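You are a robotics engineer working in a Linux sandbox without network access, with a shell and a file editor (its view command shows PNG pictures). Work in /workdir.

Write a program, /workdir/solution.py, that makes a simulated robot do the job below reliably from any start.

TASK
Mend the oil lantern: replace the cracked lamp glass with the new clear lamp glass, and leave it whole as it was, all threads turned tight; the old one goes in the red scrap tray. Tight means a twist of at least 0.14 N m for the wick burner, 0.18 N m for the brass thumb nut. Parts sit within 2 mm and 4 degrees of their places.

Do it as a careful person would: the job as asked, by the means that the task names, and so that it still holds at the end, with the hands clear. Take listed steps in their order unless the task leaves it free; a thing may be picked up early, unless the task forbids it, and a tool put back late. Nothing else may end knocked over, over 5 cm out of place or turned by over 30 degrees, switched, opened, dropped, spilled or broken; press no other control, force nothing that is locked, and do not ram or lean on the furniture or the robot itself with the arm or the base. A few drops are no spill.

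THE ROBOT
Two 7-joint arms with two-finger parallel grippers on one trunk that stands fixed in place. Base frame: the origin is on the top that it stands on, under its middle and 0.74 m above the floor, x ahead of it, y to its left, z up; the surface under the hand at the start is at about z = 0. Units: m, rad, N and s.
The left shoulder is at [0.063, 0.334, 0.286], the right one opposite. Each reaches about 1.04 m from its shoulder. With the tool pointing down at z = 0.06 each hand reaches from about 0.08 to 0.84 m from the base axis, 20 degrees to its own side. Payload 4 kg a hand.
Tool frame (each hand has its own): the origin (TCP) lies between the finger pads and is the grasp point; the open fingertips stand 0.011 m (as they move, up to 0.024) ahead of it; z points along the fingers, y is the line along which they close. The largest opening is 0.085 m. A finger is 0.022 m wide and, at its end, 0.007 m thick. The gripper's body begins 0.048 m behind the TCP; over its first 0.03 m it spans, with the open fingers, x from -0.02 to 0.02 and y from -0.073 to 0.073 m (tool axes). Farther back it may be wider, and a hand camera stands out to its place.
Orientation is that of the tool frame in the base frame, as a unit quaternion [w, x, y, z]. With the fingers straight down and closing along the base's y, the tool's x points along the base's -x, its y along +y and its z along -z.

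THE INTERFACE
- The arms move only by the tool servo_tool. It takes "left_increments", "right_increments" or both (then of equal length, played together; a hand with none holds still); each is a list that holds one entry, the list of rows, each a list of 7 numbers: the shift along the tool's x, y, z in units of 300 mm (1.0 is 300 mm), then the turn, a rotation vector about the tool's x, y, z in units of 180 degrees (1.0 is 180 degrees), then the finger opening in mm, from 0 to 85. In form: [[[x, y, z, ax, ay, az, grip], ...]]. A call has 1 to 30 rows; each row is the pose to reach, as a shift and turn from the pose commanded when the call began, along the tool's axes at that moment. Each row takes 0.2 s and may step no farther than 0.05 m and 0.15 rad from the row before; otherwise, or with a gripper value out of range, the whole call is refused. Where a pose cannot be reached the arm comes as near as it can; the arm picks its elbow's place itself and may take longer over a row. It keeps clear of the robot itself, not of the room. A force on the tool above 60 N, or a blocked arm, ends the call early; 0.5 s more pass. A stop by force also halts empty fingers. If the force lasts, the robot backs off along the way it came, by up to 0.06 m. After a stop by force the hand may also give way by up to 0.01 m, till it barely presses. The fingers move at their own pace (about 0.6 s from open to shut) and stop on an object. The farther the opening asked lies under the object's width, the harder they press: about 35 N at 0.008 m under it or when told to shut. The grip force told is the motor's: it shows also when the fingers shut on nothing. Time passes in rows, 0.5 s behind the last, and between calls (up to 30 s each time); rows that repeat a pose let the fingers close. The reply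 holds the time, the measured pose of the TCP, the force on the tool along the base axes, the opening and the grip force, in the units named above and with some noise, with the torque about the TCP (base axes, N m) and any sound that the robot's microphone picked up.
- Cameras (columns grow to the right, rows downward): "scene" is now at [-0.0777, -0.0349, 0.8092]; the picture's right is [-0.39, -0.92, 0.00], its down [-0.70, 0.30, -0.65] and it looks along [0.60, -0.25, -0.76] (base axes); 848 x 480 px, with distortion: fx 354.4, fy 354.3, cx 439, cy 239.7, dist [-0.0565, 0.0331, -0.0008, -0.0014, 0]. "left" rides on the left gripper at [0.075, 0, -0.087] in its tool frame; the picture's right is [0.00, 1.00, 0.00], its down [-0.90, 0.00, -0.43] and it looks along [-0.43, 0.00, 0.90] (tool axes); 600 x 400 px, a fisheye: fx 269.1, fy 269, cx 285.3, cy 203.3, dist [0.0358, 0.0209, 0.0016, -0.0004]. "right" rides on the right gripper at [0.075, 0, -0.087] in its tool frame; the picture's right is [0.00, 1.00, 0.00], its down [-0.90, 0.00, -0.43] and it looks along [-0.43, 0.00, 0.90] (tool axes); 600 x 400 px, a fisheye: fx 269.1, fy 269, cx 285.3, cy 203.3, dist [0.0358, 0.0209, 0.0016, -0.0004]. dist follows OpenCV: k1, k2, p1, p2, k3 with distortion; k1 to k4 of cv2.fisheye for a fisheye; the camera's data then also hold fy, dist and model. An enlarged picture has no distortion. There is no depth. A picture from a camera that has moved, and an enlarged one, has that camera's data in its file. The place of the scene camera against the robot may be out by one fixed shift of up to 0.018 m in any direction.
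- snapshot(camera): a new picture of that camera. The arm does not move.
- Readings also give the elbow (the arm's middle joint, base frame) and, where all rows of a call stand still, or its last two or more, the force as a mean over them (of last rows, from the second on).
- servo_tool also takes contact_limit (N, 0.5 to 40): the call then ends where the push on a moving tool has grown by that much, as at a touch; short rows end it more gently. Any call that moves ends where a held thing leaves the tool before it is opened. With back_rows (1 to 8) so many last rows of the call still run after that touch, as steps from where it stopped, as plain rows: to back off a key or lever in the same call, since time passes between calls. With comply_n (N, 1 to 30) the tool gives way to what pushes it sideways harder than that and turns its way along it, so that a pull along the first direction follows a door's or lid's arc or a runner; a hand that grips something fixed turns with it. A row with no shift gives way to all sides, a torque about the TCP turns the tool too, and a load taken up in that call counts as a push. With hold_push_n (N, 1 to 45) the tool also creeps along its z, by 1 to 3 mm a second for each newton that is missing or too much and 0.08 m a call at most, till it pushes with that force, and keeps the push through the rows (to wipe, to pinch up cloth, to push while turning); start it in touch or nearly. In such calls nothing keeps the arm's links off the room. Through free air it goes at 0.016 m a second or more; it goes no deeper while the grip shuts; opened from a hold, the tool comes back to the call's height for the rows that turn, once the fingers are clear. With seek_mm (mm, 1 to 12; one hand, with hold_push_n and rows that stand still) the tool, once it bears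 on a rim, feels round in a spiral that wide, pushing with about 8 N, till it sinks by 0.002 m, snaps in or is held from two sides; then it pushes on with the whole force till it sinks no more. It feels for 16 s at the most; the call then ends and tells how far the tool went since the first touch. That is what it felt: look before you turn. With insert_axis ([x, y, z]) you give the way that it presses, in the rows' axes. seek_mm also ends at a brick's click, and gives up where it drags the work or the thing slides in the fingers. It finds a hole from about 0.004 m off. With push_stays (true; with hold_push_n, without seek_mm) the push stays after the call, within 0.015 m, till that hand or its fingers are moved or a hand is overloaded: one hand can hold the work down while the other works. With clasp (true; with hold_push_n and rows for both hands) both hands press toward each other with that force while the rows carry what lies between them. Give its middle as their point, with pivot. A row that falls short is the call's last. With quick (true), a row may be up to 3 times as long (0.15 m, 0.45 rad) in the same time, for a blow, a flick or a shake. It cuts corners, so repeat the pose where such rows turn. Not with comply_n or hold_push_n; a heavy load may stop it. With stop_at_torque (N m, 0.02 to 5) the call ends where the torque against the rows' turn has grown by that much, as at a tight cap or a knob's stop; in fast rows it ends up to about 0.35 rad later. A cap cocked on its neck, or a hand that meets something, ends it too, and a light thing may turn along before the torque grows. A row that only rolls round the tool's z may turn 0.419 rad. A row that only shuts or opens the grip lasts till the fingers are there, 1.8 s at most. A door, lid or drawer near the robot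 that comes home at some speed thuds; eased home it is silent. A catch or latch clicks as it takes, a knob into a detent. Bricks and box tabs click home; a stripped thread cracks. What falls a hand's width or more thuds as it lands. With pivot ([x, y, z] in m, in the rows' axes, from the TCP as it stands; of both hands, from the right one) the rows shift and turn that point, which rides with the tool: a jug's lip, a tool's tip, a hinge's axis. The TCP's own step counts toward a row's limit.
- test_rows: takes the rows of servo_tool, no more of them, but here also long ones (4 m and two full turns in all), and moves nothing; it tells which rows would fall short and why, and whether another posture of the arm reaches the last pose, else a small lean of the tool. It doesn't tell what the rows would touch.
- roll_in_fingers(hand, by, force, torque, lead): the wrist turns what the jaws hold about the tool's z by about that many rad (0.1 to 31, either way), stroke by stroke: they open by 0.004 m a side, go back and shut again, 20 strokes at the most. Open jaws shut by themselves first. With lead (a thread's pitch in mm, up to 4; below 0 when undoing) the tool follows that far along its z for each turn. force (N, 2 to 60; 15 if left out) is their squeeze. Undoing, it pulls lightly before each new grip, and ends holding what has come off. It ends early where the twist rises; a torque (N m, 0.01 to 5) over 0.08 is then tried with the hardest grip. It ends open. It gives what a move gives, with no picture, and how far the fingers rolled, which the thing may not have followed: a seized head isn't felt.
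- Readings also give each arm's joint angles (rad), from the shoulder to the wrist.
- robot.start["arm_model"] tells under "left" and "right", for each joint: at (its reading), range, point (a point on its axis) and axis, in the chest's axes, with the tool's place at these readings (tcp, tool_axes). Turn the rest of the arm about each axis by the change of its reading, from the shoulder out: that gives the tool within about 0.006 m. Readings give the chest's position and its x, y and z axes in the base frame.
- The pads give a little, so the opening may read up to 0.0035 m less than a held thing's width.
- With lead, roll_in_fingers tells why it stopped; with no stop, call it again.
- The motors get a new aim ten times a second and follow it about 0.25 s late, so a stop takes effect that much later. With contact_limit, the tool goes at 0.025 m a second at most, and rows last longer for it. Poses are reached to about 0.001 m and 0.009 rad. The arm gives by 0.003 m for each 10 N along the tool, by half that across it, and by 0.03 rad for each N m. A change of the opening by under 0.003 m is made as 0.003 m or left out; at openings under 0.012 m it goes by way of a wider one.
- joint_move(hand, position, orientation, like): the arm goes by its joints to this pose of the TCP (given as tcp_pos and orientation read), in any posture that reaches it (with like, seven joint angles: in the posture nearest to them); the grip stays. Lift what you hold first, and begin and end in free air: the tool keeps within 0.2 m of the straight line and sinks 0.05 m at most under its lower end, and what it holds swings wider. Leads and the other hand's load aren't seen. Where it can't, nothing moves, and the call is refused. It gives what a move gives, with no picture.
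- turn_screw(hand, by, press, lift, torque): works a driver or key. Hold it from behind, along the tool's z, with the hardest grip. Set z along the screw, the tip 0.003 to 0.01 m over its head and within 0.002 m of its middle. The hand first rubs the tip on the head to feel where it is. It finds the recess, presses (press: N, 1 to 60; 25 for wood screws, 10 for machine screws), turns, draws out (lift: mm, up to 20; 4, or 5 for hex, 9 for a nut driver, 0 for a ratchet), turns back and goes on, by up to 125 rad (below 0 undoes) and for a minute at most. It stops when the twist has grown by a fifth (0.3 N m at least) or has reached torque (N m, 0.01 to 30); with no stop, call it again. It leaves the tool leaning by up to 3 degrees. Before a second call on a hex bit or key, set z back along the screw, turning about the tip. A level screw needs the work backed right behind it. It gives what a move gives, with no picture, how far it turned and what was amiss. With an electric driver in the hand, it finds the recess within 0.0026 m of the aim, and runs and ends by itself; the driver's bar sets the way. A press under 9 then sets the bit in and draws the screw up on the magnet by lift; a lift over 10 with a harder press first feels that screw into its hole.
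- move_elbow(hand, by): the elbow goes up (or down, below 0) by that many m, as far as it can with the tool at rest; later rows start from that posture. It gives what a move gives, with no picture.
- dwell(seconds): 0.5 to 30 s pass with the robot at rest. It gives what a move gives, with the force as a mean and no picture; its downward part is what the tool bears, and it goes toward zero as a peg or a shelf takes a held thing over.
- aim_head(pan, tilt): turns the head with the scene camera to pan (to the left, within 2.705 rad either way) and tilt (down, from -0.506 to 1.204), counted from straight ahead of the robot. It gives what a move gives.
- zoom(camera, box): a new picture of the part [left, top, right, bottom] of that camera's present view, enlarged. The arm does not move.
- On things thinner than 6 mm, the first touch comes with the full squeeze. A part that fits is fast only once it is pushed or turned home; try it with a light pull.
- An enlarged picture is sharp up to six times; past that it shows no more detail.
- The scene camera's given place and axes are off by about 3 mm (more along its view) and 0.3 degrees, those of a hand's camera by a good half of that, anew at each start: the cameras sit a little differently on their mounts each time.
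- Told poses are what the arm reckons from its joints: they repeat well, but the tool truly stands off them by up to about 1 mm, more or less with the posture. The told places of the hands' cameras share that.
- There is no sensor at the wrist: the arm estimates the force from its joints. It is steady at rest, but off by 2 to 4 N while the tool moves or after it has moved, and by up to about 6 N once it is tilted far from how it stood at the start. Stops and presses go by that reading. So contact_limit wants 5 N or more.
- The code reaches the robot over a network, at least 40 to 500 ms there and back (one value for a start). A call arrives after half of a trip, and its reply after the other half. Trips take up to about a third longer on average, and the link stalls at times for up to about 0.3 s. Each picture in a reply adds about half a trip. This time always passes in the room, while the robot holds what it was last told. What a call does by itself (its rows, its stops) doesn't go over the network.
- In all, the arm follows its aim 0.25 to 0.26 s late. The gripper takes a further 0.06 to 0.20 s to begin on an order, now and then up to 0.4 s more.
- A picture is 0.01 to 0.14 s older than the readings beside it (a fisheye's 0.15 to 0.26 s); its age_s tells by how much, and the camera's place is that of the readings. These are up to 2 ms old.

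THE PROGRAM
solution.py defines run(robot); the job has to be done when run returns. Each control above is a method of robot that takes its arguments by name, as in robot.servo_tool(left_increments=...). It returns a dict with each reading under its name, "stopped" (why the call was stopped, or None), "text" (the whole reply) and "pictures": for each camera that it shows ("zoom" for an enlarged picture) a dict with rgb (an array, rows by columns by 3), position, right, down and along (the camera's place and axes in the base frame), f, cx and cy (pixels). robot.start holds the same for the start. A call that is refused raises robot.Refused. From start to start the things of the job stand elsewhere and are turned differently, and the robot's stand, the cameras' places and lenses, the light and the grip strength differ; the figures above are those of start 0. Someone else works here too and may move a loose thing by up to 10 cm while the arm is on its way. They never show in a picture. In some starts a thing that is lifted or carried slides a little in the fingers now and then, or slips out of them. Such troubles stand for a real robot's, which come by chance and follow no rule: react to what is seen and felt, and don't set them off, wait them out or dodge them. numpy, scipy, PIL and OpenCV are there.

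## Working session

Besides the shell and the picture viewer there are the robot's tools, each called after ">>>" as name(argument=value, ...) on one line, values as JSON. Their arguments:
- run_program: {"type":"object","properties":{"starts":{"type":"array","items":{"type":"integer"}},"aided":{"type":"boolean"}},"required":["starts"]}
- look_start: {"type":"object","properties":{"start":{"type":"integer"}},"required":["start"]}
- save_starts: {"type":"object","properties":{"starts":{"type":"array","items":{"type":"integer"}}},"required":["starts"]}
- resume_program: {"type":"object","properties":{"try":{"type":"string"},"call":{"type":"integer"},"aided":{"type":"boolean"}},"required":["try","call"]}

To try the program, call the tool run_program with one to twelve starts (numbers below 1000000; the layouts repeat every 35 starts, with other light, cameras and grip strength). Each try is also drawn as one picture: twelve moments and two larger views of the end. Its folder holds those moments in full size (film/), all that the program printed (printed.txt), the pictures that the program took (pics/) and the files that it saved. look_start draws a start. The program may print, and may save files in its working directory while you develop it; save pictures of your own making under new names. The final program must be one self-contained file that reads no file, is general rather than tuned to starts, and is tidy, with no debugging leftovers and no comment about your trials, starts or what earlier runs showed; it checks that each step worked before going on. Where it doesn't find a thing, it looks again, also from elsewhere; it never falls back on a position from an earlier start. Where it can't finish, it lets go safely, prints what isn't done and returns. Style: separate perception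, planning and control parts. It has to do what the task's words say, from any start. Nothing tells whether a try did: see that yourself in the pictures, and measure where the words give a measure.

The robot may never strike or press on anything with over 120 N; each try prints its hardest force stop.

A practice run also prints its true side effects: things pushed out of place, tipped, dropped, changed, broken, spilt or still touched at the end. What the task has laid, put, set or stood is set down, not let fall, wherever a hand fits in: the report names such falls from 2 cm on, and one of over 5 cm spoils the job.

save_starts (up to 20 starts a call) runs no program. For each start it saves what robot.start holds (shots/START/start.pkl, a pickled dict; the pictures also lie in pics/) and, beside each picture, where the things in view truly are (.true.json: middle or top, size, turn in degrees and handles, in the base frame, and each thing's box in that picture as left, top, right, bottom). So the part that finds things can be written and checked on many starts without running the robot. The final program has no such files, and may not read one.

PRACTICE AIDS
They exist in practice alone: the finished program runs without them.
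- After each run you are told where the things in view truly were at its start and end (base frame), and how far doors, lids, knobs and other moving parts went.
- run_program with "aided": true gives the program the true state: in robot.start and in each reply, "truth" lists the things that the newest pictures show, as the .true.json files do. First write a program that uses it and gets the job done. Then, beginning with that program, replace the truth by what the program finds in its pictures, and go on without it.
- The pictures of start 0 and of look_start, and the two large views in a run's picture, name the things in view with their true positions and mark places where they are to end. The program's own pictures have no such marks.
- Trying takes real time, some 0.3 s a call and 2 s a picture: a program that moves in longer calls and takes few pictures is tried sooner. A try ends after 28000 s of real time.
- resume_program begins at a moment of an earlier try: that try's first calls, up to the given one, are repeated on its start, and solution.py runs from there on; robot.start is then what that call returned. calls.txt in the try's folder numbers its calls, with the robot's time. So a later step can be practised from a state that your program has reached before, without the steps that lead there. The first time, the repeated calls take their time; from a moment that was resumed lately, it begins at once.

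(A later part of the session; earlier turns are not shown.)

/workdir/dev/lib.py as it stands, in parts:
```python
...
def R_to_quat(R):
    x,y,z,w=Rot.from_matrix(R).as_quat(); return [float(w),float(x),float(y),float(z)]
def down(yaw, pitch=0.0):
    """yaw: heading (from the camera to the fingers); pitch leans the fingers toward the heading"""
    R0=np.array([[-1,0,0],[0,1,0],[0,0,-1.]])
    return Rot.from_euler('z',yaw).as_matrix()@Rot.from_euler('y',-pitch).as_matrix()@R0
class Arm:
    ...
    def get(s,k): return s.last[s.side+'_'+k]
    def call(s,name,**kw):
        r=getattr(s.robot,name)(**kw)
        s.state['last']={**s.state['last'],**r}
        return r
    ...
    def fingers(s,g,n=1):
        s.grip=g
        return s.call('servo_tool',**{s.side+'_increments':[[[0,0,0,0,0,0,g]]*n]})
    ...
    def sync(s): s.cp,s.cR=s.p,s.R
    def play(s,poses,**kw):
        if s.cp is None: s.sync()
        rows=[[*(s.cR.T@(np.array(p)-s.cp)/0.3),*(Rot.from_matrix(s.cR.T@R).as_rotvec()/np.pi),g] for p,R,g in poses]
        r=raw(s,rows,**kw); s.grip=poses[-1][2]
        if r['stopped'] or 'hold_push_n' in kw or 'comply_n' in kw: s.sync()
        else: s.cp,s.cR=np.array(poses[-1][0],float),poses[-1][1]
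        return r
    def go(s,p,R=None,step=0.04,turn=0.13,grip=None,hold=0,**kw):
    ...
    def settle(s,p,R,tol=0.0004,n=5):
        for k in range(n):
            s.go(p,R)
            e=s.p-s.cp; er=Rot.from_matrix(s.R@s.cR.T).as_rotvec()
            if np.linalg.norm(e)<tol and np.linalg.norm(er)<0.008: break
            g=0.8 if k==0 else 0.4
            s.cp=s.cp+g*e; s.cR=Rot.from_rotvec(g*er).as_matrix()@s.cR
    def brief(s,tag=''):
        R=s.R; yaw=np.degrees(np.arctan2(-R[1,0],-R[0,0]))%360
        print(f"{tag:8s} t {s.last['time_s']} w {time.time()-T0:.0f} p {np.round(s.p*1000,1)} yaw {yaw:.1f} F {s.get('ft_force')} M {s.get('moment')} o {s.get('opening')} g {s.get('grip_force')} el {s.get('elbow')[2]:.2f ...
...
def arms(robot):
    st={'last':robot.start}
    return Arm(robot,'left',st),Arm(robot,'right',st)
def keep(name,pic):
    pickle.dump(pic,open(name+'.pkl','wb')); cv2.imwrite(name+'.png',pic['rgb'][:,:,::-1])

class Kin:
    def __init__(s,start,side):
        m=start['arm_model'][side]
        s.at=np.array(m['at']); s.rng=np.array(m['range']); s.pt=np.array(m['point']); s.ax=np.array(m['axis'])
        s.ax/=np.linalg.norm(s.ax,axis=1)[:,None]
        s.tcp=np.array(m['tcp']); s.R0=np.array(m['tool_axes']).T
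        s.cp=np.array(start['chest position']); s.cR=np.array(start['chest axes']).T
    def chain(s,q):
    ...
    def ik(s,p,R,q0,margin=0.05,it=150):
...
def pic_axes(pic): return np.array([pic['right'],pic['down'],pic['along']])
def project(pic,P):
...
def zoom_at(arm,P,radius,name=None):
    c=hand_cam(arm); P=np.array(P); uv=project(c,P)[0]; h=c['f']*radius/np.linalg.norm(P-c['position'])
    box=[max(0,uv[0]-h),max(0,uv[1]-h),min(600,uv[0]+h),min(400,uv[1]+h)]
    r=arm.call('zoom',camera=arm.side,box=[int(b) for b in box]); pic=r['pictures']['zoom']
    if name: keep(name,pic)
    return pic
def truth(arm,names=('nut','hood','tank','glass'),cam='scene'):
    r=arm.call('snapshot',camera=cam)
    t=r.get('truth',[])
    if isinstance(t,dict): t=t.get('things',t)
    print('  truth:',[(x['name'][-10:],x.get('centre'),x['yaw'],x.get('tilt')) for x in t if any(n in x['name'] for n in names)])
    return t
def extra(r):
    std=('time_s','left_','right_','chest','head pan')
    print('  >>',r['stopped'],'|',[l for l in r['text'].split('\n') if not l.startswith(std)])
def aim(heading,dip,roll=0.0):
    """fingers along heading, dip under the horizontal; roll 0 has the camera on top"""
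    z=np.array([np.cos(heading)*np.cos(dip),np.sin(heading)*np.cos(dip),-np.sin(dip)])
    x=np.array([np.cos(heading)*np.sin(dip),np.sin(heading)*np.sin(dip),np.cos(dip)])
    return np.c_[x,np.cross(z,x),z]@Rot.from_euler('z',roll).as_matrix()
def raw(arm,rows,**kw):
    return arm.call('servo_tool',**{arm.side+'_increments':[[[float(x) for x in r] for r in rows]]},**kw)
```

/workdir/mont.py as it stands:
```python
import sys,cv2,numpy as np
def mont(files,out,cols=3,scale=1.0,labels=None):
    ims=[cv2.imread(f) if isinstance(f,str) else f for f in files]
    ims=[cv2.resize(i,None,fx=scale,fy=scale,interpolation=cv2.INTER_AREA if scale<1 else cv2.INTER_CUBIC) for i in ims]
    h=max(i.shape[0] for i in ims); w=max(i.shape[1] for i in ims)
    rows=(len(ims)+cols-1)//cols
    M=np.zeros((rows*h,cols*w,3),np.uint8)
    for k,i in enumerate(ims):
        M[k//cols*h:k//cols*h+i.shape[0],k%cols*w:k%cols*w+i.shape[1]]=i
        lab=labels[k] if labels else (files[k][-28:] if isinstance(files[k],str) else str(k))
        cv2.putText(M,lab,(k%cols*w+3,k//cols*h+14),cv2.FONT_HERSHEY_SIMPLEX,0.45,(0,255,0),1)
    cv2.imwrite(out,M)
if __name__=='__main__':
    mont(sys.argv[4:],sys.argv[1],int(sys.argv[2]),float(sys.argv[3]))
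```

```bash
cd /workdir; cut -c1-200 runs/009_start1/printed.txt
```

```text
at       t 73.3 w 119 p [ 524.  -226.8  163.3] yaw 100.1 F [0.1, 1.3, 0.2] M [-0.17, -0.1, 0.15] o 0.0363 g 0.0 el 0.65 j7 -1.438 
shut     t 74.5 w 124 p [ 524.1 -227.2  163. ] yaw 100.1 F [0.5, 0.9, -0.1] M [-0.18, 0.09, 0.01] o 0.0248 g 34.2 el 0.65 j7 -1.438 
turn     t 75.9 w 131 p [ 524.1 -227.2  163. ] yaw 101.6 F [0.6, 1.5, -0.9] M [-0.26, 0.08, -0.03] o 0.0248 g 34.3 el 0.65 j7 -1.415 
turn     t 77.3 w 137 p [ 524.1 -227.2  163. ] yaw 103.5 F [0.3, 0.9, 0.2] M [-0.16, -0.02, -0.06] o 0.0248 g 34.4 el 0.65 j7 -1.388 
  truth: [(' thumb nut', [0.593, -0.296, 0.147], 135.0, 0), (' thumb nut', [0.524, -0.227, 0.147], 138.0, 0), ('ntern tank', [0.559, -0.262, 0.071], 135.0, 0)]
turn     t 79.1 w 147 p [ 524.1 -227.2  163. ] yaw 105.5 F [0.5, 0.7, 0.3] M [-0.15, 0.03, -0.07] o 0.0248 g 34.3 el 0.65 j7 -1.354 
turn     t 80.5 w 153 p [ 524.2 -227.2  163. ] yaw 107.5 F [0.4, 1.2, 0.6] M [-0.11, 0.07, -0.12] o 0.0248 g 33.8 el 0.65 j7 -1.326 
  truth: [(' thumb nut', [0.593, -0.296, 0.147], 135.0, 0), (' thumb nut', [0.524, -0.227, 0.147], 142.0, 0), ('ntern tank', [0.559, -0.262, 0.071], 135.0, 0)]
turn     t 82.3 w 162 p [ 524.2 -227.2  163. ] yaw 109.5 F [0.0, 1.0, 0.2] M [-0.09, 0.02, -0.16] o 0.0248 g 34.6 el 0.65 j7 -1.297 
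turn     t 83.7 w 169 p [ 524.2 -227.2  163. ] yaw 111.5 F [-0.7, 0.3, 0.3] M [-0.09, -0.14, -0.18] o 0.0248 g 33.9 el 0.65 j7 -1.267 
  truth: [(' thumb nut', [0.593, -0.296, 0.147], 135.0, 0), (' thumb nut', [0.524, -0.227, 0.147], 146.0, 0), ('ntern tank', [0.559, -0.262, 0.071], 135.0, 0)]
turn     t 85.5 w 178 p [ 524.2 -227.2  163. ] yaw 113.6 F [0.3, 1.0, 0.6] M [-0.28, 0.01, -0.18] o 0.0248 g 34.3 el 0.65 j7 -1.236 
turn     t 86.9 w 184 p [ 524.2 -227.2  163. ] yaw 115.8 F [0.5, 1.4, 0.7] M [-0.22, 0.06, -0.01] o 0.0248 g 34.2 el 0.65 j7 -1.201 
  truth: [(' thumb nut', [0.593, -0.296, 0.147], 135.0, 0), (' thumb nut', [0.524, -0.227, 0.147], 150.0, 0), ('ntern tank', [0.559, -0.262, 0.071], 135.0, 0)]
open     t 88.5 w 193 p [ 524.1 -227.2  163.2] yaw 115.8 F [0.4, 1.2, 0.8] M [-0.23, 0.08, 0.13] o 0.0363 g 0.1 el 0.65 j7 -1.201 
shut     t 90.7 w 202 p [ 524.  -227.3  162.8] yaw 100.0 F [1.3, 1.3, 1.2] M [-0.14, 0.13, 0.06] o 0.0253 g 37.6 el 0.64 j7 -1.365 
0.52     t 94.0 w 220 p [ 523.7 -227.3  163.4] yaw 272.1 F [-0.5, 2.8, 0.7] M [-0.35, 0.08, 0.06] o 0.0253 g 37.8 el 0.53 j7 0.593 
shut     t 99.7 w 244 p [ 523.6 -227.2  164.1] yaw 99.9 F [0.5, 0.5, 1.5] M [-0.22, 0.09, 0.06] o 0.0253 g 38.3 el 0.61 j7 -1.054 
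1.00     t 102.8 w 262 p [ 523.9 -228.   164.9] yaw 272.4 F [-4.0, 1.9, -0.4] M [-0.4, 0.2, 0.09] o 0.0253 g 37.8 el 0.53 j7 0.604 
shut     t 109.0 w 287 p [ 523.5 -227.   164.1] yaw 100.0 F [-1.0, 1.0, 0.6] M [-0.1, -0.08, 0.05] o 0.0248 g 37.5 el 0.61 j7 -1.058 
1.48     t 112.1 w 305 p [ 523.7 -228.   164.6] yaw 272.4 F [-4.0, 2.5, -1.6] M [-0.26, 0.01, 0.01] o 0.0248 g 36.9 el 0.53 j7 0.602 
shut     t 117.6 w 329 p [ 523.4 -227.3  164.6] yaw 100.2 F [0.5, -0.3, 0.6] M [-0.07, 0.22, 0.13] o 0.0253 g 37.6 el 0.61 j7 -1.051 
1.96     t 120.7 w 345 p [ 524.  -228.1  165.2] yaw 272.4 F [-5.1, 2.6, 0.1] M [-0.19, -0.03, 0.05] o 0.0253 g 38.0 el 0.53 j7 0.602 
shut     t 126.8 w 371 p [ 523.4 -227.2  164.7] yaw 100.0 F [-0.9, 1.2, 0.3] M [-0.23, 0.15, 0.07] o 0.0253 g 37.6 el 0.61 j7 -1.056 
2.43     t 130.0 w 387 p [ 524.2 -228.2  165.9] yaw 272.3 F [-4.4, 1.7, -0.9] M [-0.44, 0.11, 0.03] o 0.0253 g 37.7 el 0.53 j7 0.606 
shut     t 136.2 w 412 p [ 523.5 -227.4  165.9] yaw 99.8 F [-2.4, 0.2, 0.7] M [-0.16, -0.01, 0.1] o 0.0248 g 36.8 el 0.61 j7 -1.059 
2.91     t 139.3 w 429 p [ 524.2 -227.9  166.5] yaw 272.4 F [-6.8, 0.8, -0.4] M [-0.26, 0.0, 0.05] o 0.0248 g 37.5 el 0.53 j7 0.604 
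shut     t 145.4 w 451 p [ 523.4 -227.7  165.9] yaw 100.1 F [0.9, 2.1, 0.0] M [-0.29, 0.21, 0.03] o 0.0253 g 38.0 el 0.61 j7 -1.054 
3.39     t 148.5 w 463 p [ 523.3 -227.9  166.3] yaw 272.5 F [-3.0, 2.8, -1.2] M [-0.29, 0.07, 0.04] o 0.0253 g 38.2 el 0.53 j7 0.6 
shut     t 154.0 w 481 p [ 523.  -227.1  166.6] yaw 100.2 F [-2.1, 1.4, 0.9] M [-0.22, 0.1, 0.12] o 0.0253 g 37.5 el 0.61 j7 -1.059 
3.87     t 157.1 w 494 p [ 523.2 -228.1  167. ] yaw 271.9 F [-3.8, -1.0, 0.9] M [-0.12, -0.09, 0.16] o 0.0253 g 37.9 el 0.53 j7 0.597 
shut     t 162.6 w 509 p [ 523.3 -227.7  166.9] yaw 100.0 F [-2.0, 0.9, 1.4] M [-0.25, 0.02, 0.06] o 0.0248 g 37.1 el 0.61 j7 -1.059 
4.34     t 165.8 w 520 p [ 523.2 -227.5  167.6] yaw 272.4 F [-5.0, 2.6, -0.6] M [-0.02, -0.04, 0.06] o 0.0248 g 37.1 el 0.53 j7 0.602 
shut     t 171.5 w 544 p [ 522.6 -227.9  167.4] yaw 99.8 F [-2.7, 1.1, 0.6] M [-0.35, -0.1, 0.17] o 0.0253 g 38.6 el 0.61 j7 -1.061 
4.82     t 174.6 w 559 p [ 523.4 -227.1  168.1] yaw 272.3 F [-5.2, 1.3, -0.2] M [-0.22, -0.01, 0.07] o 0.0253 g 37.8 el 0.53 j7 0.602 
shut     t 180.5 w 585 p [ 522.6 -226.9  168.1] yaw 100.1 F [-2.7, 0.7, 0.9] M [-0.21, -0.02, 0.05] o 0.0253 g 38.2 el 0.61 j7 -1.058 
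5.30     t 183.6 w 599 p [ 523.  -227.   168.8] yaw 271.9 F [-3.5, 0.3, -0.1] M [-0.17, 0.16, 0.16] o 0.0253 g 37.8 el 0.53 j7 0.597 
  truth: [(' thumb nut', [0.592, -0.296, 0.147], 135.0, 0), (' thumb nut', [0.523, -0.227, 0.152], -115.0, 0)]
pull     t 185.4 w 607 p [ 523.2 -226.9  168.9] yaw 271.9 F [-2.4, 0.5, -1.9] M [-0.15, 0.15, 0.14] o 0.0253 g 38.1 el 0.53 j7 0.597 
  truth: [(' thumb nut', [0.592, -0.296, 0.147], 135.0, 0), (' thumb nut', [0.523, -0.227, 0.152], -115.0, 0)]
back     t 187.3 w 614 p [ 523.1 -226.8  168.9] yaw 271.9 F [-3.2, 0.0, -0.1] M [-0.13, 0.18, 0.14] o 0.0253 g 37.9 el 0.53 j7 0.597 
  truth: [(' thumb nut', [0.592, -0.296, 0.147], 135.0, 0), (' thumb nut', [0.523, -0.227, 0.152], -115.0, 0)]
shut     t 193.4 w 639 p [ 522.8 -227.4  168.5] yaw 100.1 F [-1.6, 1.6, 2.4] M [-0.3, 0.04, 0.01] o 0.0248 g 37.0 el 0.61 j7 -1.054 
5.78     t 196.5 w 656 p [ 523.3 -226.9  169.4] yaw 272.4 F [-3.5, 4.4, -0.2] M [-0.14, 0.38, 0.06] o 0.0248 g 37.1 el 0.53 j7 0.604 
  truth: [(' thumb nut', [0.593, -0.297, 0.147], 135.0, 0), (' thumb nut', [0.523, -0.227, 0.153], 58.0, 0)]
pull     t 198.3 w 664 p [ 523.7 -226.9  169.7] yaw 272.4 F [-3.0, 4.0, -2.2] M [-0.21, 0.46, 0.04] o 0.0248 g 37.0 el 0.53 j7 0.607 
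  truth: [(' thumb nut', [0.593, -0.297, 0.147], 135.0, 0), (' thumb nut', [0.524, -0.227, 0.153], 58.0, 0)]
back     t 200.2 w 671 p [ 523.2 -226.9  169.4] yaw 272.4 F [-4.3, 2.6, -0.2] M [-0.12, 0.36, 0.05] o 0.0248 g 37.4 el 0.53 j7 0.604 
  truth: [(' thumb nut', [0.592, -0.297, 0.147], 135.0, 0), (' thumb nut', [0.522, -0.227, 0.153], 58.0, 0)]
shut     t 206.9 w 697 p [ 522.5 -227.7  169. ] yaw 100.1 F [-3.2, 1.5, -0.1] M [-0.32, -0.18, 0.1] o 0.0253 g 38.1 el 0.61 j7 -1.056 
6.26     t 210.1 w 713 p [ 523.4 -227.   170.7] yaw 272.4 F [-7.2, 0.7, 0.8] M [0.11, -0.11, 0.0] o 0.0253 g 38.2 el 0.53 j7 0.609 
  truth: [(' thumb nut', [0.592, -0.296, 0.147], 135.0, 0), (' thumb nut', [0.523, -0.227, 0.154], -129.0, 0)]
pull     t 211.9 w 725 p [ 523.5 -227.   172.2] yaw 272.3 F [-5.5, 0.0, -1.1] M [0.03, -0.13, 0.01] o 0.0253 g 38.1 el 0.53 j7 0.609 
  truth: [(' thumb nut', [0.592, -0.296, 0.147], 135.0, 0), (' thumb nut', [0.523, -0.227, 0.156], -129.0, 0)]
back     t 213.7 w 734 p [ 523.4 -226.8  171.4] yaw 272.4 F [-6.8, 0.3, 2.3] M [0.08, -0.02, 0.09] o 0.0253 g 37.4 el 0.53 j7 0.611 
  truth: [(' thumb nut', [0.592, -0.296, 0.147], 135.0, 0), (' thumb nut', [0.522, -0.227, 0.153], -125.0, 0)]
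shut     t 220.5 w 758 p [ 523.3 -227.   169.8] yaw 100.0 F [0.8, 1.9, 0.1] M [-0.3, 0.16, 0.04] o 0.0255 g 38.3 el 0.61 j7 -1.063 
6.73     t 223.6 w 773 p [ 522.7 -226.5  171.4] yaw 272.1 F [-5.4, 1.8, -0.3] M [-0.15, 0.01, 0.08] o 0.0253 g 37.7 el 0.53 j7 0.607 
  truth: [(' thumb nut', [0.592, -0.296, 0.147], 135.0, 0), (' thumb nut', [0.523, -0.227, 0.155], 47.0, 1)]
pull     t 225.4 w 782 p [ 523.3 -226.6  172.3] yaw 272.5 F [-4.1, 2.4, -1.3] M [-0.15, 0.11, 0.0] o 0.0253 g 38.4 el 0.54 j7 0.609 
  truth: [(' thumb nut', [0.592, -0.296, 0.147], 135.0, 0), (' thumb nut', [0.523, -0.226, 0.156], 48.0, 1)]
back     t 227.2 w 790 p [ 523.2 -226.5  172.2] yaw 272.4 F [-5.3, 2.1, 1.0] M [-0.16, 0.14, -0.02] o 0.0253 g 37.6 el 0.54 j7 0.611 
  truth: [(' thumb nut', [0.591, -0.296, 0.147], 135.0, 0), (' thumb nut', [0.522, -0.227, 0.153], 45.0, 0)]
shut     t 233.6 w 815 p [ 523.5 -227.3  170.1] yaw 99.8 F [-0.1, 0.2, -0.6] M [-0.14, -0.04, 0.05] o 0.0253 g 37.7 el 0.61 j7 -1.065 
7.21     t 236.6 w 829 p [ 523.  -226.6  172.4] yaw 272.5 F [-5.9, 3.2, 1.4] M [-0.2, 0.3, 0.08] o 0.0248 g 37.4 el 0.54 j7 0.607 
  truth: [(' thumb nut', [0.591, -0.296, 0.147], 135.0, 0), (' thumb nut', [0.523, -0.227, 0.155], -145.0, 1)]
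pull     t 238.5 w 837 p [ 523.6 -226.7  172.9] yaw 272.4 F [-4.2, 3.6, -1.7] M [-0.1, 0.17, 0.01] o 0.0248 g 37.4 el 0.54 j7 0.609 
  truth: [(' thumb nut', [0.592, -0.296, 0.147], 135.0, 0), (' thumb nut', [0.524, -0.227, 0.156], -145.0, 1)]
back     t 240.4 w 844 p [ 523.2 -226.8  172.6] yaw 272.5 F [-5.6, 3.3, 2.0] M [-0.18, 0.28, 0.14] o 0.0248 g 37.2 el 0.54 j7 0.609 
  truth: [(' thumb nut', [0.591, -0.296, 0.147], 135.0, 0), (' thumb nut', [0.522, -0.226, 0.153], -140.0, 0)]
 left t 242.1 p [ 0.5945 -0.2149  0.0584] q [0.317, 0.65, -0.596, 0.348] F [-2.4, -0.1, 14.9] M [-0.27, -0.16, 0.11] open 0.0 gf 31.1 J [0.37, 1.154, -0.281, 1.288, -1.339, 0.581, 2.196] stop None
```

```bash
cd /workdir; cat >> dev/lib.py <<'E'
def rays(pic,uv):
    uv=np.atleast_2d(np.array(uv,float))
    if 'dist' in pic:
        K=np.array([[pic['f'],0,pic['cx']],[0,pic['fy'],pic['cy']],[0,0,1]])
        if pic['model']=='fisheye': n=cv2.fisheye.undistortPoints(uv[:,None],K,np.array(pic['dist'],float))[:,0]
        else: n=cv2.undistortPoints(uv[:,None],K,np.array(pic['dist'],float))[:,0]
    else: n=(uv-[pic['cx'],pic['cy']])/pic['f']
    return np.c_[n,np.ones(len(n))]@pic_axes(pic)
def hit(pic,uv,z):
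    d=rays(pic,uv); return pic['position']+d*((z-pic['position'][2])/d[:,2])[:,None]
def ortho(pic,C,z=0,ur=(-0.55,0.45),vr=(-0.45,0.3),ppm=800):
    u=np.array([.7071,-.7071,0]); v=np.array([.7071,.7071,0])
    U,V=np.meshgrid(np.arange(*ur,1/ppm),np.arange(vr[1],vr[0],-1/ppm))
    P=np.array([C[0],C[1],z])+U[...,None]*u+V[...,None]*v
    uv=project(pic,P.reshape(-1,3)).reshape(*U.shape,2).astype(np.float32)
    im=cv2.remap(pic['rgb'][:,:,::-1].copy(),uv[...,0],uv[...,1],cv2.INTER_LINEAR)
    for x in np.arange(-1,1,0.1):
        c=int(round((x-ur[0])*ppm)); r=int(round((vr[1]-x)*ppm))
        if 0<=c<im.shape[1]: im[::5,c]=(0,255,0); cv2.putText(im,f'{x:.1f}',(c,28),0,0.4,(0,0,255),1)
        if 0<=r<im.shape[0]: im[r,::5]=(0,255,0); cv2.putText(im,f'{x:.1f}',(0,r),0,0.4,(0,0,255),1)
    return im
E
cat > t1.py <<'E'
exec(open('dev/lib.py').read())
from mont import mont
np.set_printoptions(precision=3,suppress=True,linewidth=150)
pic=pickle.load(open('runs/004_start0/z0.pkl','rb'))
a=np.radians(145); e=np.array([np.cos(a),np.sin(a)]); n=np.array([np.sin(a),-np.cos(a)])
for uv,z in [((313,15),0.265),((531,246),0.003),((110,592),0.265)]:
    p=hit(pic,uv,z)[0]; d=p[:2]-[0.372,-0.468]; print(p,d@e,d@n)
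ims=[];lab=[]
for s,c in [(14,'scene'),(17,'scene'),(24,'scene'),(11,'scene')]:
    st=pickle.load(open(f'shots/{s}/start.pkl','rb'))
    C=(0.594,-0.297) if s==11 else (0.5586,-0.2616)
    ims.append(ortho(st['pictures'][c],C)); lab.append(f'{s}{c}')
mont(ims,'v/m.png',2,1,lab)
E
python3 t1.py
```

```text
[ 0.167 -0.39   0.265] 0.2125295883827287 -0.05400508086319466
[ 0.251 -0.268  0.003] 0.21378029321003672 0.09450944929657036
[ 0.506 -0.626  0.265] -0.2004890899483324 -0.052357661667120116
```

View /workdir/v/m.png

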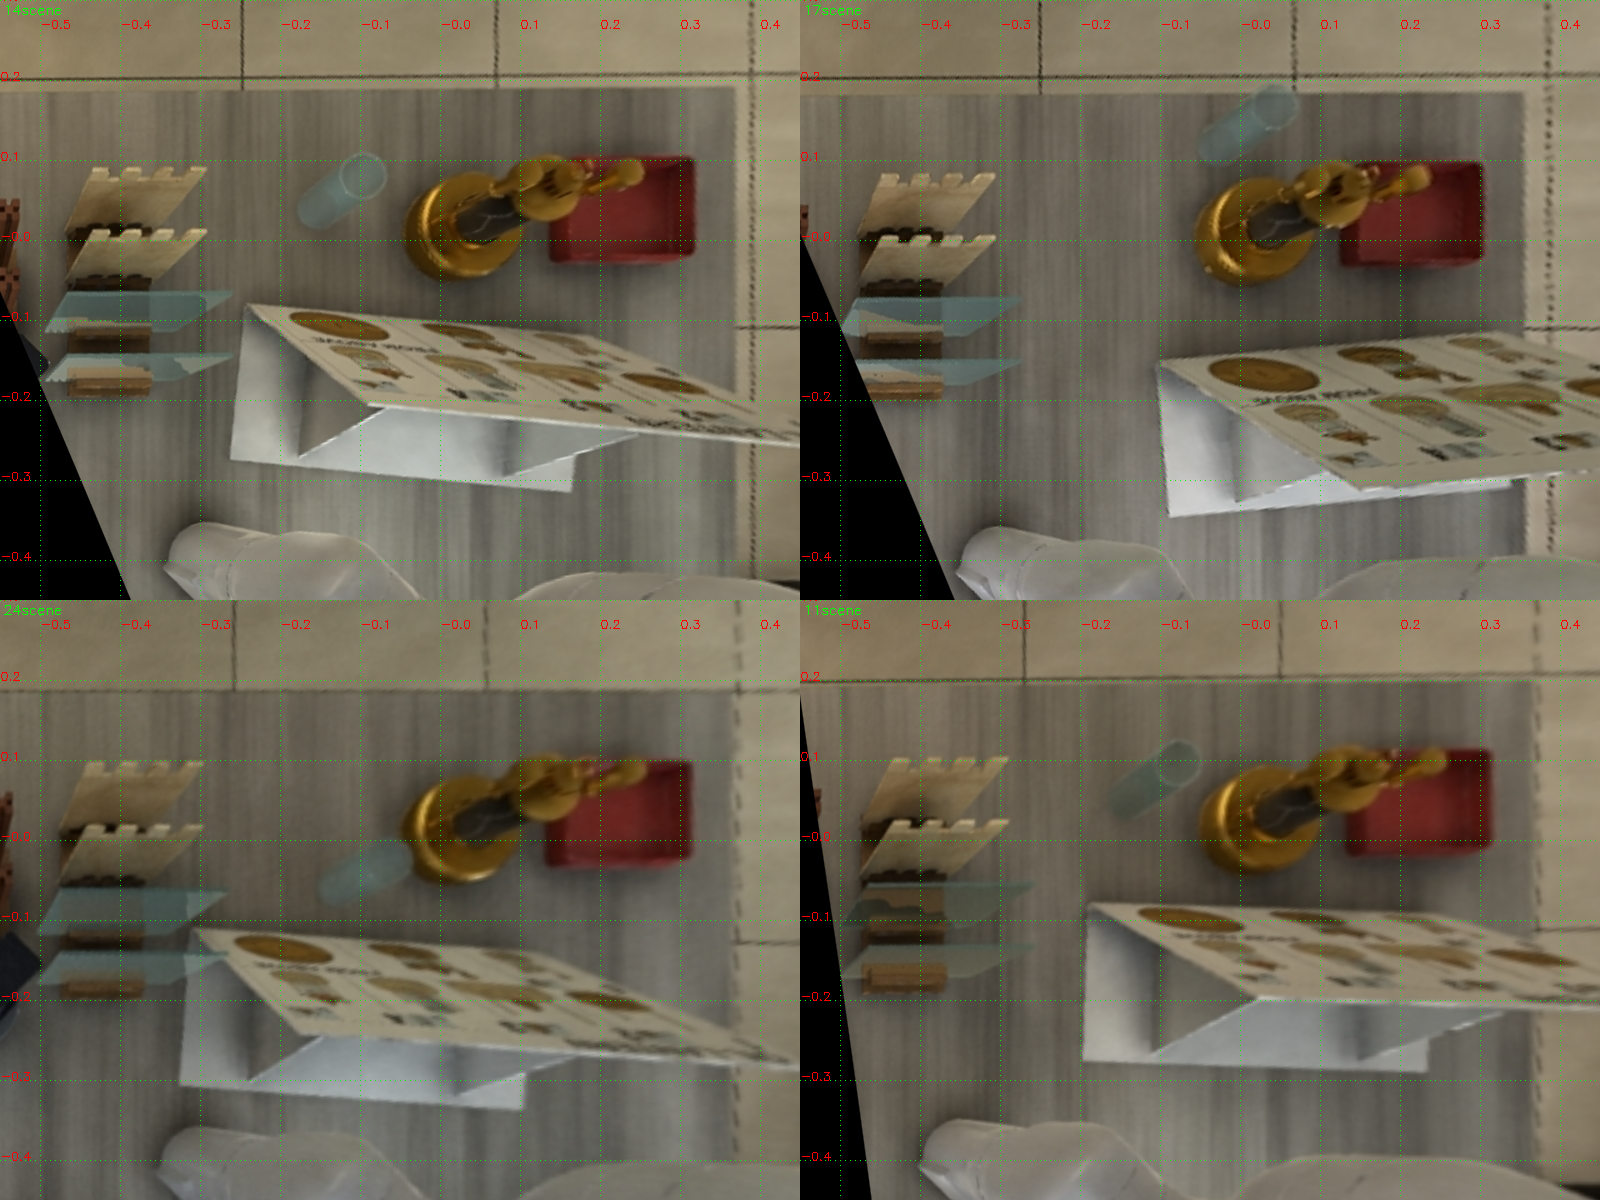

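```bash
cd /workdir; cat > dev/e2.py <<'E'
def run(robot):
    np.set_printoptions(precision=4,suppress=True,linewidth=200)
    L,R=arms(robot); rad=np.radians
    u=np.array([.7071,-.7071,0]); v=np.array([.7071,.7071,0]); Z=np.array([0,0,1.])
    C0=np.array([0.5586,-0.2616,0]); S={'C':C0.copy(),'u':u}
    def D(y): return down(rad(y))
    def shot(name,P,r): 
        zoom_at(R,P,r,name)
    def wide(name): keep(name,R.call('snapshot',camera='right')['pictures']['right'])
    def tr(names=('nut','hood','tank','glass','burner'),cam='scene'): return truth(R,names,cam)
    def update():
        for t in tr(cam='right'):
            if t['name']=='lantern tank':
                c=np.array([*t['centre'][:2],0])
                if np.linalg.norm(c-S['C'])>0.0008: S['C']=c
                a=rad(t['yaw']); S['u']=-np.array([np.cos(a),np.sin(a),0]); S['yaw']=t['yaw']
    def rod(k): return S['C']+k*0.049*S['u']
    RL=aim(rad(-85),rad(35),np.pi)
    def hold(first=False):
        tcp=S['C']+0.05*v+0.036*Z-RL@np.array([0.011,0,0.024])
        if first:
            K=Kin(robot.start,'left'); pre=tcp-0.10*RL[:,2]+0.1*Z
            q=K.ik(pre,RL,[0.22, 0.785, -0.037, 1.244, -0.965, 1.166, -1.2]); print(q)
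            L.fingers(0)
            r=L.call('joint_move',hand='left',position=[float(x) for x in pre],orientation=R_to_quat(RL),like=[float(x) for x in q]); L.sync()
        L.go(tcp+0.008*Z-0.03*RL[:,2],RL); L.settle(tcp+0.008*Z,RL,tol=0.001); L.brief('Lover')
        r=L.go(tcp-0.008*Z,RL,step=0.004,contact_limit=8); L.brief('Ltouch')
        r=raw(L,[[0,0,0,0,0,0,0]]*5,hold_push_n=20,push_stays=True,insert_axis=[float(x) for x in RL.T@[0,0,-1]]); L.sync(); L.brief('Lpush')
    def unhold():
        L.sync(); L.go(L.cp+0.015*Z); L.go(L.cp-0.12*RL[:,2]+0.06*Z)
    def strokes(P,z,turns,sign,per,y0=70,y1=310,**kw):
        a,b=(y0,y1) if sign>0 else (y1,y0)
        n=int(np.ceil(rad(abs(b-a))/per)); left=turns*360; first=True
        while left>1:
            sw=min(left,abs(b-a)); m=int(np.ceil(rad(sw)/per)); poses=[]
            if not first:
                poses+=[(P+z*Z,D(b),36)]+[(P+z*Z,D(b+(a-b)*k/n),36) for k in range(1,n+1)]
                if len(poses)+m+1>30: R.play(poses); poses=[]
            poses+=[(P+z*Z,D(a),15)]+[(P+(z+sign*0.001*sw/360*k/m)*Z,D(a+sign*sw*k/m),15) for k in range(1,m+1)]
            r=R.play(poses,**kw); z+=sign*0.001*sw/360; left-=sw; first=False
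            R.brief(f'{turns-left/360:.2f}'); 
            if r['stopped']: break
        print(R.get('elbow'),R.get('joint angles'))
        return z
    def lower(P,z,tag,lim=7):
        r=R.go(np.array([P[0],P[1],z]),step=0.004,contact_limit=lim); R.brief(tag); return r
    park={-1:C0-0.09*u-0.065*v,1:C0+0.09*u-0.075*v}
    R.go([0.48,-0.30,0.40],D(135),turn=0.14)
    R.go(C0+0.30*Z-0.03*v,D(225),turn=0.14,hold=1); wide('w0'); shot('top0',C0+0.1*Z,0.09)
    hold(True)
    keep('s0',R.call('zoom',camera='scene',box=[360,100,560,300])['pictures']['zoom'])
    for k in (-1,1):
        update(); P=rod(k)
        R.go(P+0.21*Z,D(190),grip=40); R.go(P+0.21*Z,D(70),turn=0.3); R.settle(P+0.163*Z,D(70))
        z=strokes(P,0.163,6.4,1,0.41 if k<0 else 0.28)
        R.go(P+(z+0.004)*Z,hold=1); R.brief('pull'); tr(('nut',))
        R.go(P+(z+0.035)*Z); R.go(R.cp,D(135 if k<0 else 225),turn=0.3,hold=1); shot(f'nuthand{k}',R.cp-0.035*Z,0.045)
        if k>0: R.go(R.cp,D(135),turn=0.3)
        R.go(park[k]+0.21*Z); R.go(park[k]+0.045*Z); lower(park[k],0.028,'down')
        R.fingers(45); R.go(park[k]+0.09*Z,hold=1); shot(f'nuttable{k}',park[k]+0.018*Z,0.04); wide(f'wnut{k}'); R.go(park[k]+0.22*Z); tr(('nut',))
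    unhold()
    R.go(S['C']+0.30*Z-0.03*v,D(225),hold=1); wide('w1'); shot('top1',S['C']+0.1*Z,0.09); update()
    C=S['C']
    R.go(C+0.21*Z,grip=50,hold=1); shot('hoodnear',C+0.13*Z,0.075)
    R.settle(C+0.163*Z,D(225)); R.fingers(15); R.brief('hood'); shot('hoodgrip',C+0.13*Z,0.075)
    R.go(C+0.20*Z,step=0.01,hold=1); R.brief('lifted'); shot('hoodhand',C+0.155*Z,0.075); tr(cam='right')
    H=C0-0.27*u+0.04*v
    R.go(H+0.20*Z); R.go(H+0.055*Z); lower(H,0.035,'down'); R.fingers(50); R.go(H+0.11*Z,hold=1); shot('hoodtable',H+0.02*Z,0.075); wide('whood'); R.go(H+0.22*Z)
    R.go(C+0.30*Z-0.03*v,D(225),hold=1); wide('w2'); shot('top2',C+0.1*Z,0.09); update(); C=S['C']
    R.go(C+0.18*Z,D(135),grip=75,hold=1); shot('oldnear',C+0.11*Z,0.075)
    R.settle(C+0.122*Z,D(135)); R.fingers(47); R.brief('old'); shot('oldgrip',C+0.09*Z,0.075)
    R.go(C+0.24*Z,step=0.02,hold=1); R.brief('lifted'); shot('oldhand',C+0.2*Z,0.075); tr(cam='right')
    T=np.array([0.707,-0.382,0]); R.go(T+0.24*Z); R.go(T+0.105*Z); lower(T,0.08,'down'); R.fingers(75); R.go(T+0.22*Z,hold=1); wide('wtray')
    R.go(C+0.30*Z-0.03*v,D(225),hold=1); wide('w3'); shot('top3',C+0.08*Z,0.09); update(); C=S['C']
    R.go(C+0.20*Z,hold=1); shot('burner',C+0.06*Z,0.07)
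    R.go(C+0.20*Z-0.12*v,hold=1); shot('burner2',C+0.06*Z,0.07)
    R.go(C+0.20*Z+0.06*v,hold=1); shot('burner3',C+0.06*Z,0.07)
    G=np.array([0.46,-0.139,0]); R.go(G+0.22*Z,D(135),grip=75,hold=1); shot('newfar',G+0.05*Z,0.08); wide('wnew')
    R.go(G+0.14*Z,hold=1); shot('newnear',G+0.07*Z,0.07)
    R.settle(G+0.086*Z,D(135)); R.fingers(47); R.brief('new'); R.go(G+0.24*Z,hold=1); shot('newhand',G+0.2*Z,0.075)
    R.go(C+0.24*Z); R.settle(C+0.16*Z,D(135)); shot('newover',C+0.08*Z,0.075)
    for off in (0.003,0.0):
        R.settle(C+off*u+0.134*Z,D(135)); lower(C+off*u,0.116,f'g{off}'); shot(f'newin{off}',C+0.06*Z,0.06); tr(('glass','tank'))
    R.fingers(75); R.go(C+0.22*Z,step=0.02); R.go(C+0.30*Z-0.03*v,D(225),hold=1); shot('top4',C+0.1*Z,0.09); update(); C=S['C']
    R.go(H+0.22*Z,D(225),grip=50); R.go(H+0.08*Z); R.settle(H+0.043*Z,D(225)); R.fingers(15); R.brief('hood'); R.go(H+0.20*Z); R.go(C+0.20*Z)
    for off in (0.003,0.0018,0.0):
        R.settle(C+off*u+0.184*Z,D(225)); shot(f'hoodover{off}',C+0.145*Z,0.075); lower(C+off*u,0.158,f'h{off}'); tr(('hood','tank'))
    R.fingers(50); R.go(C+0.22*Z,step=0.02); R.go(C+0.30*Z-0.03*v,D(225),hold=1); shot('top5',C+0.1*Z,0.09); update()
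    hold()
    for k in (-1,1):
        R.go(park[k]+0.22*Z,D(135),grip=45); R.go(park[k]+0.07*Z); R.settle(park[k]+0.034*Z,D(135)); R.fingers(15); R.brief('nut')
        R.go(park[k]+0.21*Z); R.go(rod(k)+0.21*Z); update(); P=rod(k)
        R.go(P+0.19*Z,D(225),turn=0.3)
        for off in ((0.003,0.002,0.001,0.0) if k<0 else (0.0,)):
            R.settle(P+off*u+0.180*Z,D(225)); shot(f'nutover{k}_{off}',P+0.145*Z,0.035); lower(P+off*u,0.164,f'n{off}'); tr(('nut','tank'))
        z=R.p[2]
        R.fingers(36); R.go(P+z*Z,D(310),turn=0.3)
        z=strokes(P,z,2,-1,0.41); tr(('nut','tank'))
        R.fingers(36); R.go(P+z*Z,D(310),turn=0.41)
        z=strokes(P,z,3.33,-1,0.41); tr(('nut','tank'))
        R.fingers(36); R.go(P+z*Z,D(310),turn=0.41); R.fingers(15); R.brief('grip')
        if k<0:
            for rep in range(3):
                r=R.go(P+(z-0.0005)*Z,D(135),turn=0.1,stop_at_torque=0.2); R.brief('tight'); extra(r); tr(('nut','tank'))
                R.call('dwell',seconds=0.5); R.brief('dwell'); R.fingers(36); R.brief('open'); tr(('nut','tank'))
                R.go(P+(z-0.0005)*Z,D(310),turn=0.41); R.fingers(15); R.brief('grip')
        else:
            R.fingers(36); R.go(P+z*Z,D(190),turn=0.41)
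            r=R.call('roll_in_fingers',hand='right',by=8,torque=0.28,lead=1.0); R.sync(); R.brief('roll'); extra(r); tr(('nut','tank'))
        R.fingers(45); R.sync(); R.go(R.cp+0.05*Z); R.go(R.cp,D(190),turn=0.3)
    unhold(); R.go(S['C']+0.30*Z-0.03*v,D(225),hold=1); shot('top6',C+0.1*Z,0.09)
E
cat dev/lib.py dev/e2.py > solution.py
```

```text
(no output)
```

>>> run_program(starts=[1], aided=true)

```text
start 1: the program crashed; ended at 429 s after 231 calls; force stops 0; side effects: ln tank is still touched; ln nut1 is still touched; picture: runs/010_start1/film.png
truly, at the start (base frame, m): clear lamp glass middle [0.46, -0.139, 0.045], turned 23.0 degrees; lantern hood middle [0.559, -0.262, 0.149], turned 135.0 degrees; brass thumb nut middle [0.593, -0.296, 0.147], turned 135.0 degrees; brass thumb nut middle [0.524, -0.227, 0.147], turned 135.0 degrees; cracked lamp glass middle [0.559, -0.262, 0.081], turned 135.0 degrees; red scrap tray top [0.707, -0.382, 0.004], turned 135.0 degrees; lantern leaflet middle [0.403, -0.427, 0.133], turned 129.0 degrees; notched end panel middle [0.258, 0.039, 0.092], turned 135.0 degrees; notched end panel middle [0.216, -0.003, 0.092], turned 135.0 degrees; lantern tank middle [0.559, -0.262, 0.071], turned 135.0 degrees
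truly, at the end (base frame, m): clear lamp glass middle [0.556, -0.275, 0.081], turned 18.0 degrees; lantern hood middle [0.555, -0.275, 0.149], turned 130.0 degrees; wick burner middle [0.556, -0.275, 0.052], turned 130.0 degrees; brass thumb nut middle [0.57, -0.379, 0.018], turned -169.0 degrees; brass thumb nut middle [0.524, -0.227, 0.194], turned -170.0 degrees; cracked lamp glass middle [0.708, -0.382, 0.049], turned 135.0 degrees; red scrap tray top [0.707, -0.382, 0.004], turned 135.0 degrees; lantern tank middle [0.556, -0.275, 0.071], turned 130.0 degrees; red scrap tray middle [0.707, -0.382, 0.015], turned 135.0 degrees; lantern leaflet middle [0.403, -0.427, 0.133], turned 129.0 degrees; notched end panel middle [0.258, 0.039, 0.092], turned 135.0 degrees; notched end panel middle [0.216, -0.003, 0.092], turned 135.0 degrees; clear wide panel middle [0.173, -0.046, 0.092], turned 135.0 degrees; clear wide panel middle [0.131, -0.088, 0.092], turned 135.0 degrees
.558, -0.262, 0.149], 135.0, 0), ('ntern tank', [0.559, -0.262, 0.071], 135.0, 0)]
  truth: [('lamp glass', [0.558, -0.262, 0.081], 23.0, 0), ('ntern hood', [0.558, -0.262, 0.149], 135.0, 0), ('ick burner', [0.559, -0.262, 0.052], 135.0, 0), (' thumb nut', [0.57, -0.379, 0.018], -169.0, 0), (' thumb nut', [0.45, -0.244, 0.018], -170.0, 0), ('lamp glass', [0.708, -0.382, 0.049], 135.0, 0), ('ntern tank', [0.559, -0.262, 0.071], 135.0, 0)]
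Lover    t 412.1 w 1125 p [ 592.6 -212.3   64.4] yaw 274.9 F [1.5, -2.0, -2.7] M [-0.54, 0.04, -0.21] o 0.0 g 33.4 el 0.47 j7 -0.99 
Ltouch   t 413.9 w 1127 p [ 592.9 -212.1   55.5] yaw 274.9 F [-0.2, -1.8, -0.9] M [-0.08, -0.22, 0.04] o 0.0 g 33.8 el 0.46 j7 -0.969 stopped in row 4 (left hand): the force on the tool changed by as much
Lpush    t 415.7 w 1131 p [ 594.3 -212.3   54.2] yaw 274.4 F [-5.0, 6.6, 18.3] M [-0.35, 0.02, -0.02] o 0.0 g 34.3 el 0.46 j7 -0.934 
nut      t 425.4 w 1160 p [ 449.2 -244.1   34.6] yaw 135.2 F [-0.4, 0.9, 0.6] M [-0.16, -0.17, 0.13] o 0.0248 g 37.0 el 0.62 j7 -0.623 
  truth: [('lamp glass', [0.556, -0.275, 0.081], 18.0, 0), ('ntern hood', [0.555, -0.275, 0.149], 130.0, 0), ('ick burner', [0.556, -0.275, 0.052], 130.0, 0), (' thumb nut', [0.57, -0.379, 0.018], -169.0, 0), (' thumb nut', [0.524, -0.226, 0.193], -170.0, 0), ('lamp glass', [0.708, -0.382, 0.049], 135.0, 0), ('ntern tank', [0.556, -0.275, 0.071], 130.0, 0)]
Traceback (most recent call last):
  File "solution.py", line 264, in run
    R.go(P+0.19*Z,D(225),turn=0.3)
    ~~~~^^^^^^^^^^^^^^^^^^^^^^^^^^
  File "solution.py", line 64, in go
    r=s.play(poses[i:i+30],**kw)
  File "solution.py", line 51, in play
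    r=raw(s,rows,**kw); s.grip=poses[-1][2]
  File "solution.py", line 150, in raw
    return arm.call('servo_tool',**{arm.side+'_increments':[[[float(x) for x in r] for r in rows]]},**kw)
           ~~~~~~~~^^^^^^^^^^^^^^^^^^^^^^^^^^^^^^^^^^^^^^^^^^^^^^^^^^^^^^^^^^^^^^^^^^^^^^^^^^^^^^^^^^^^^^
  File "solution.py", line 22, in call
    r=getattr(s.robot,name)(**kw)
Refused: row 1 steps farther than a row can; nothing moved
```

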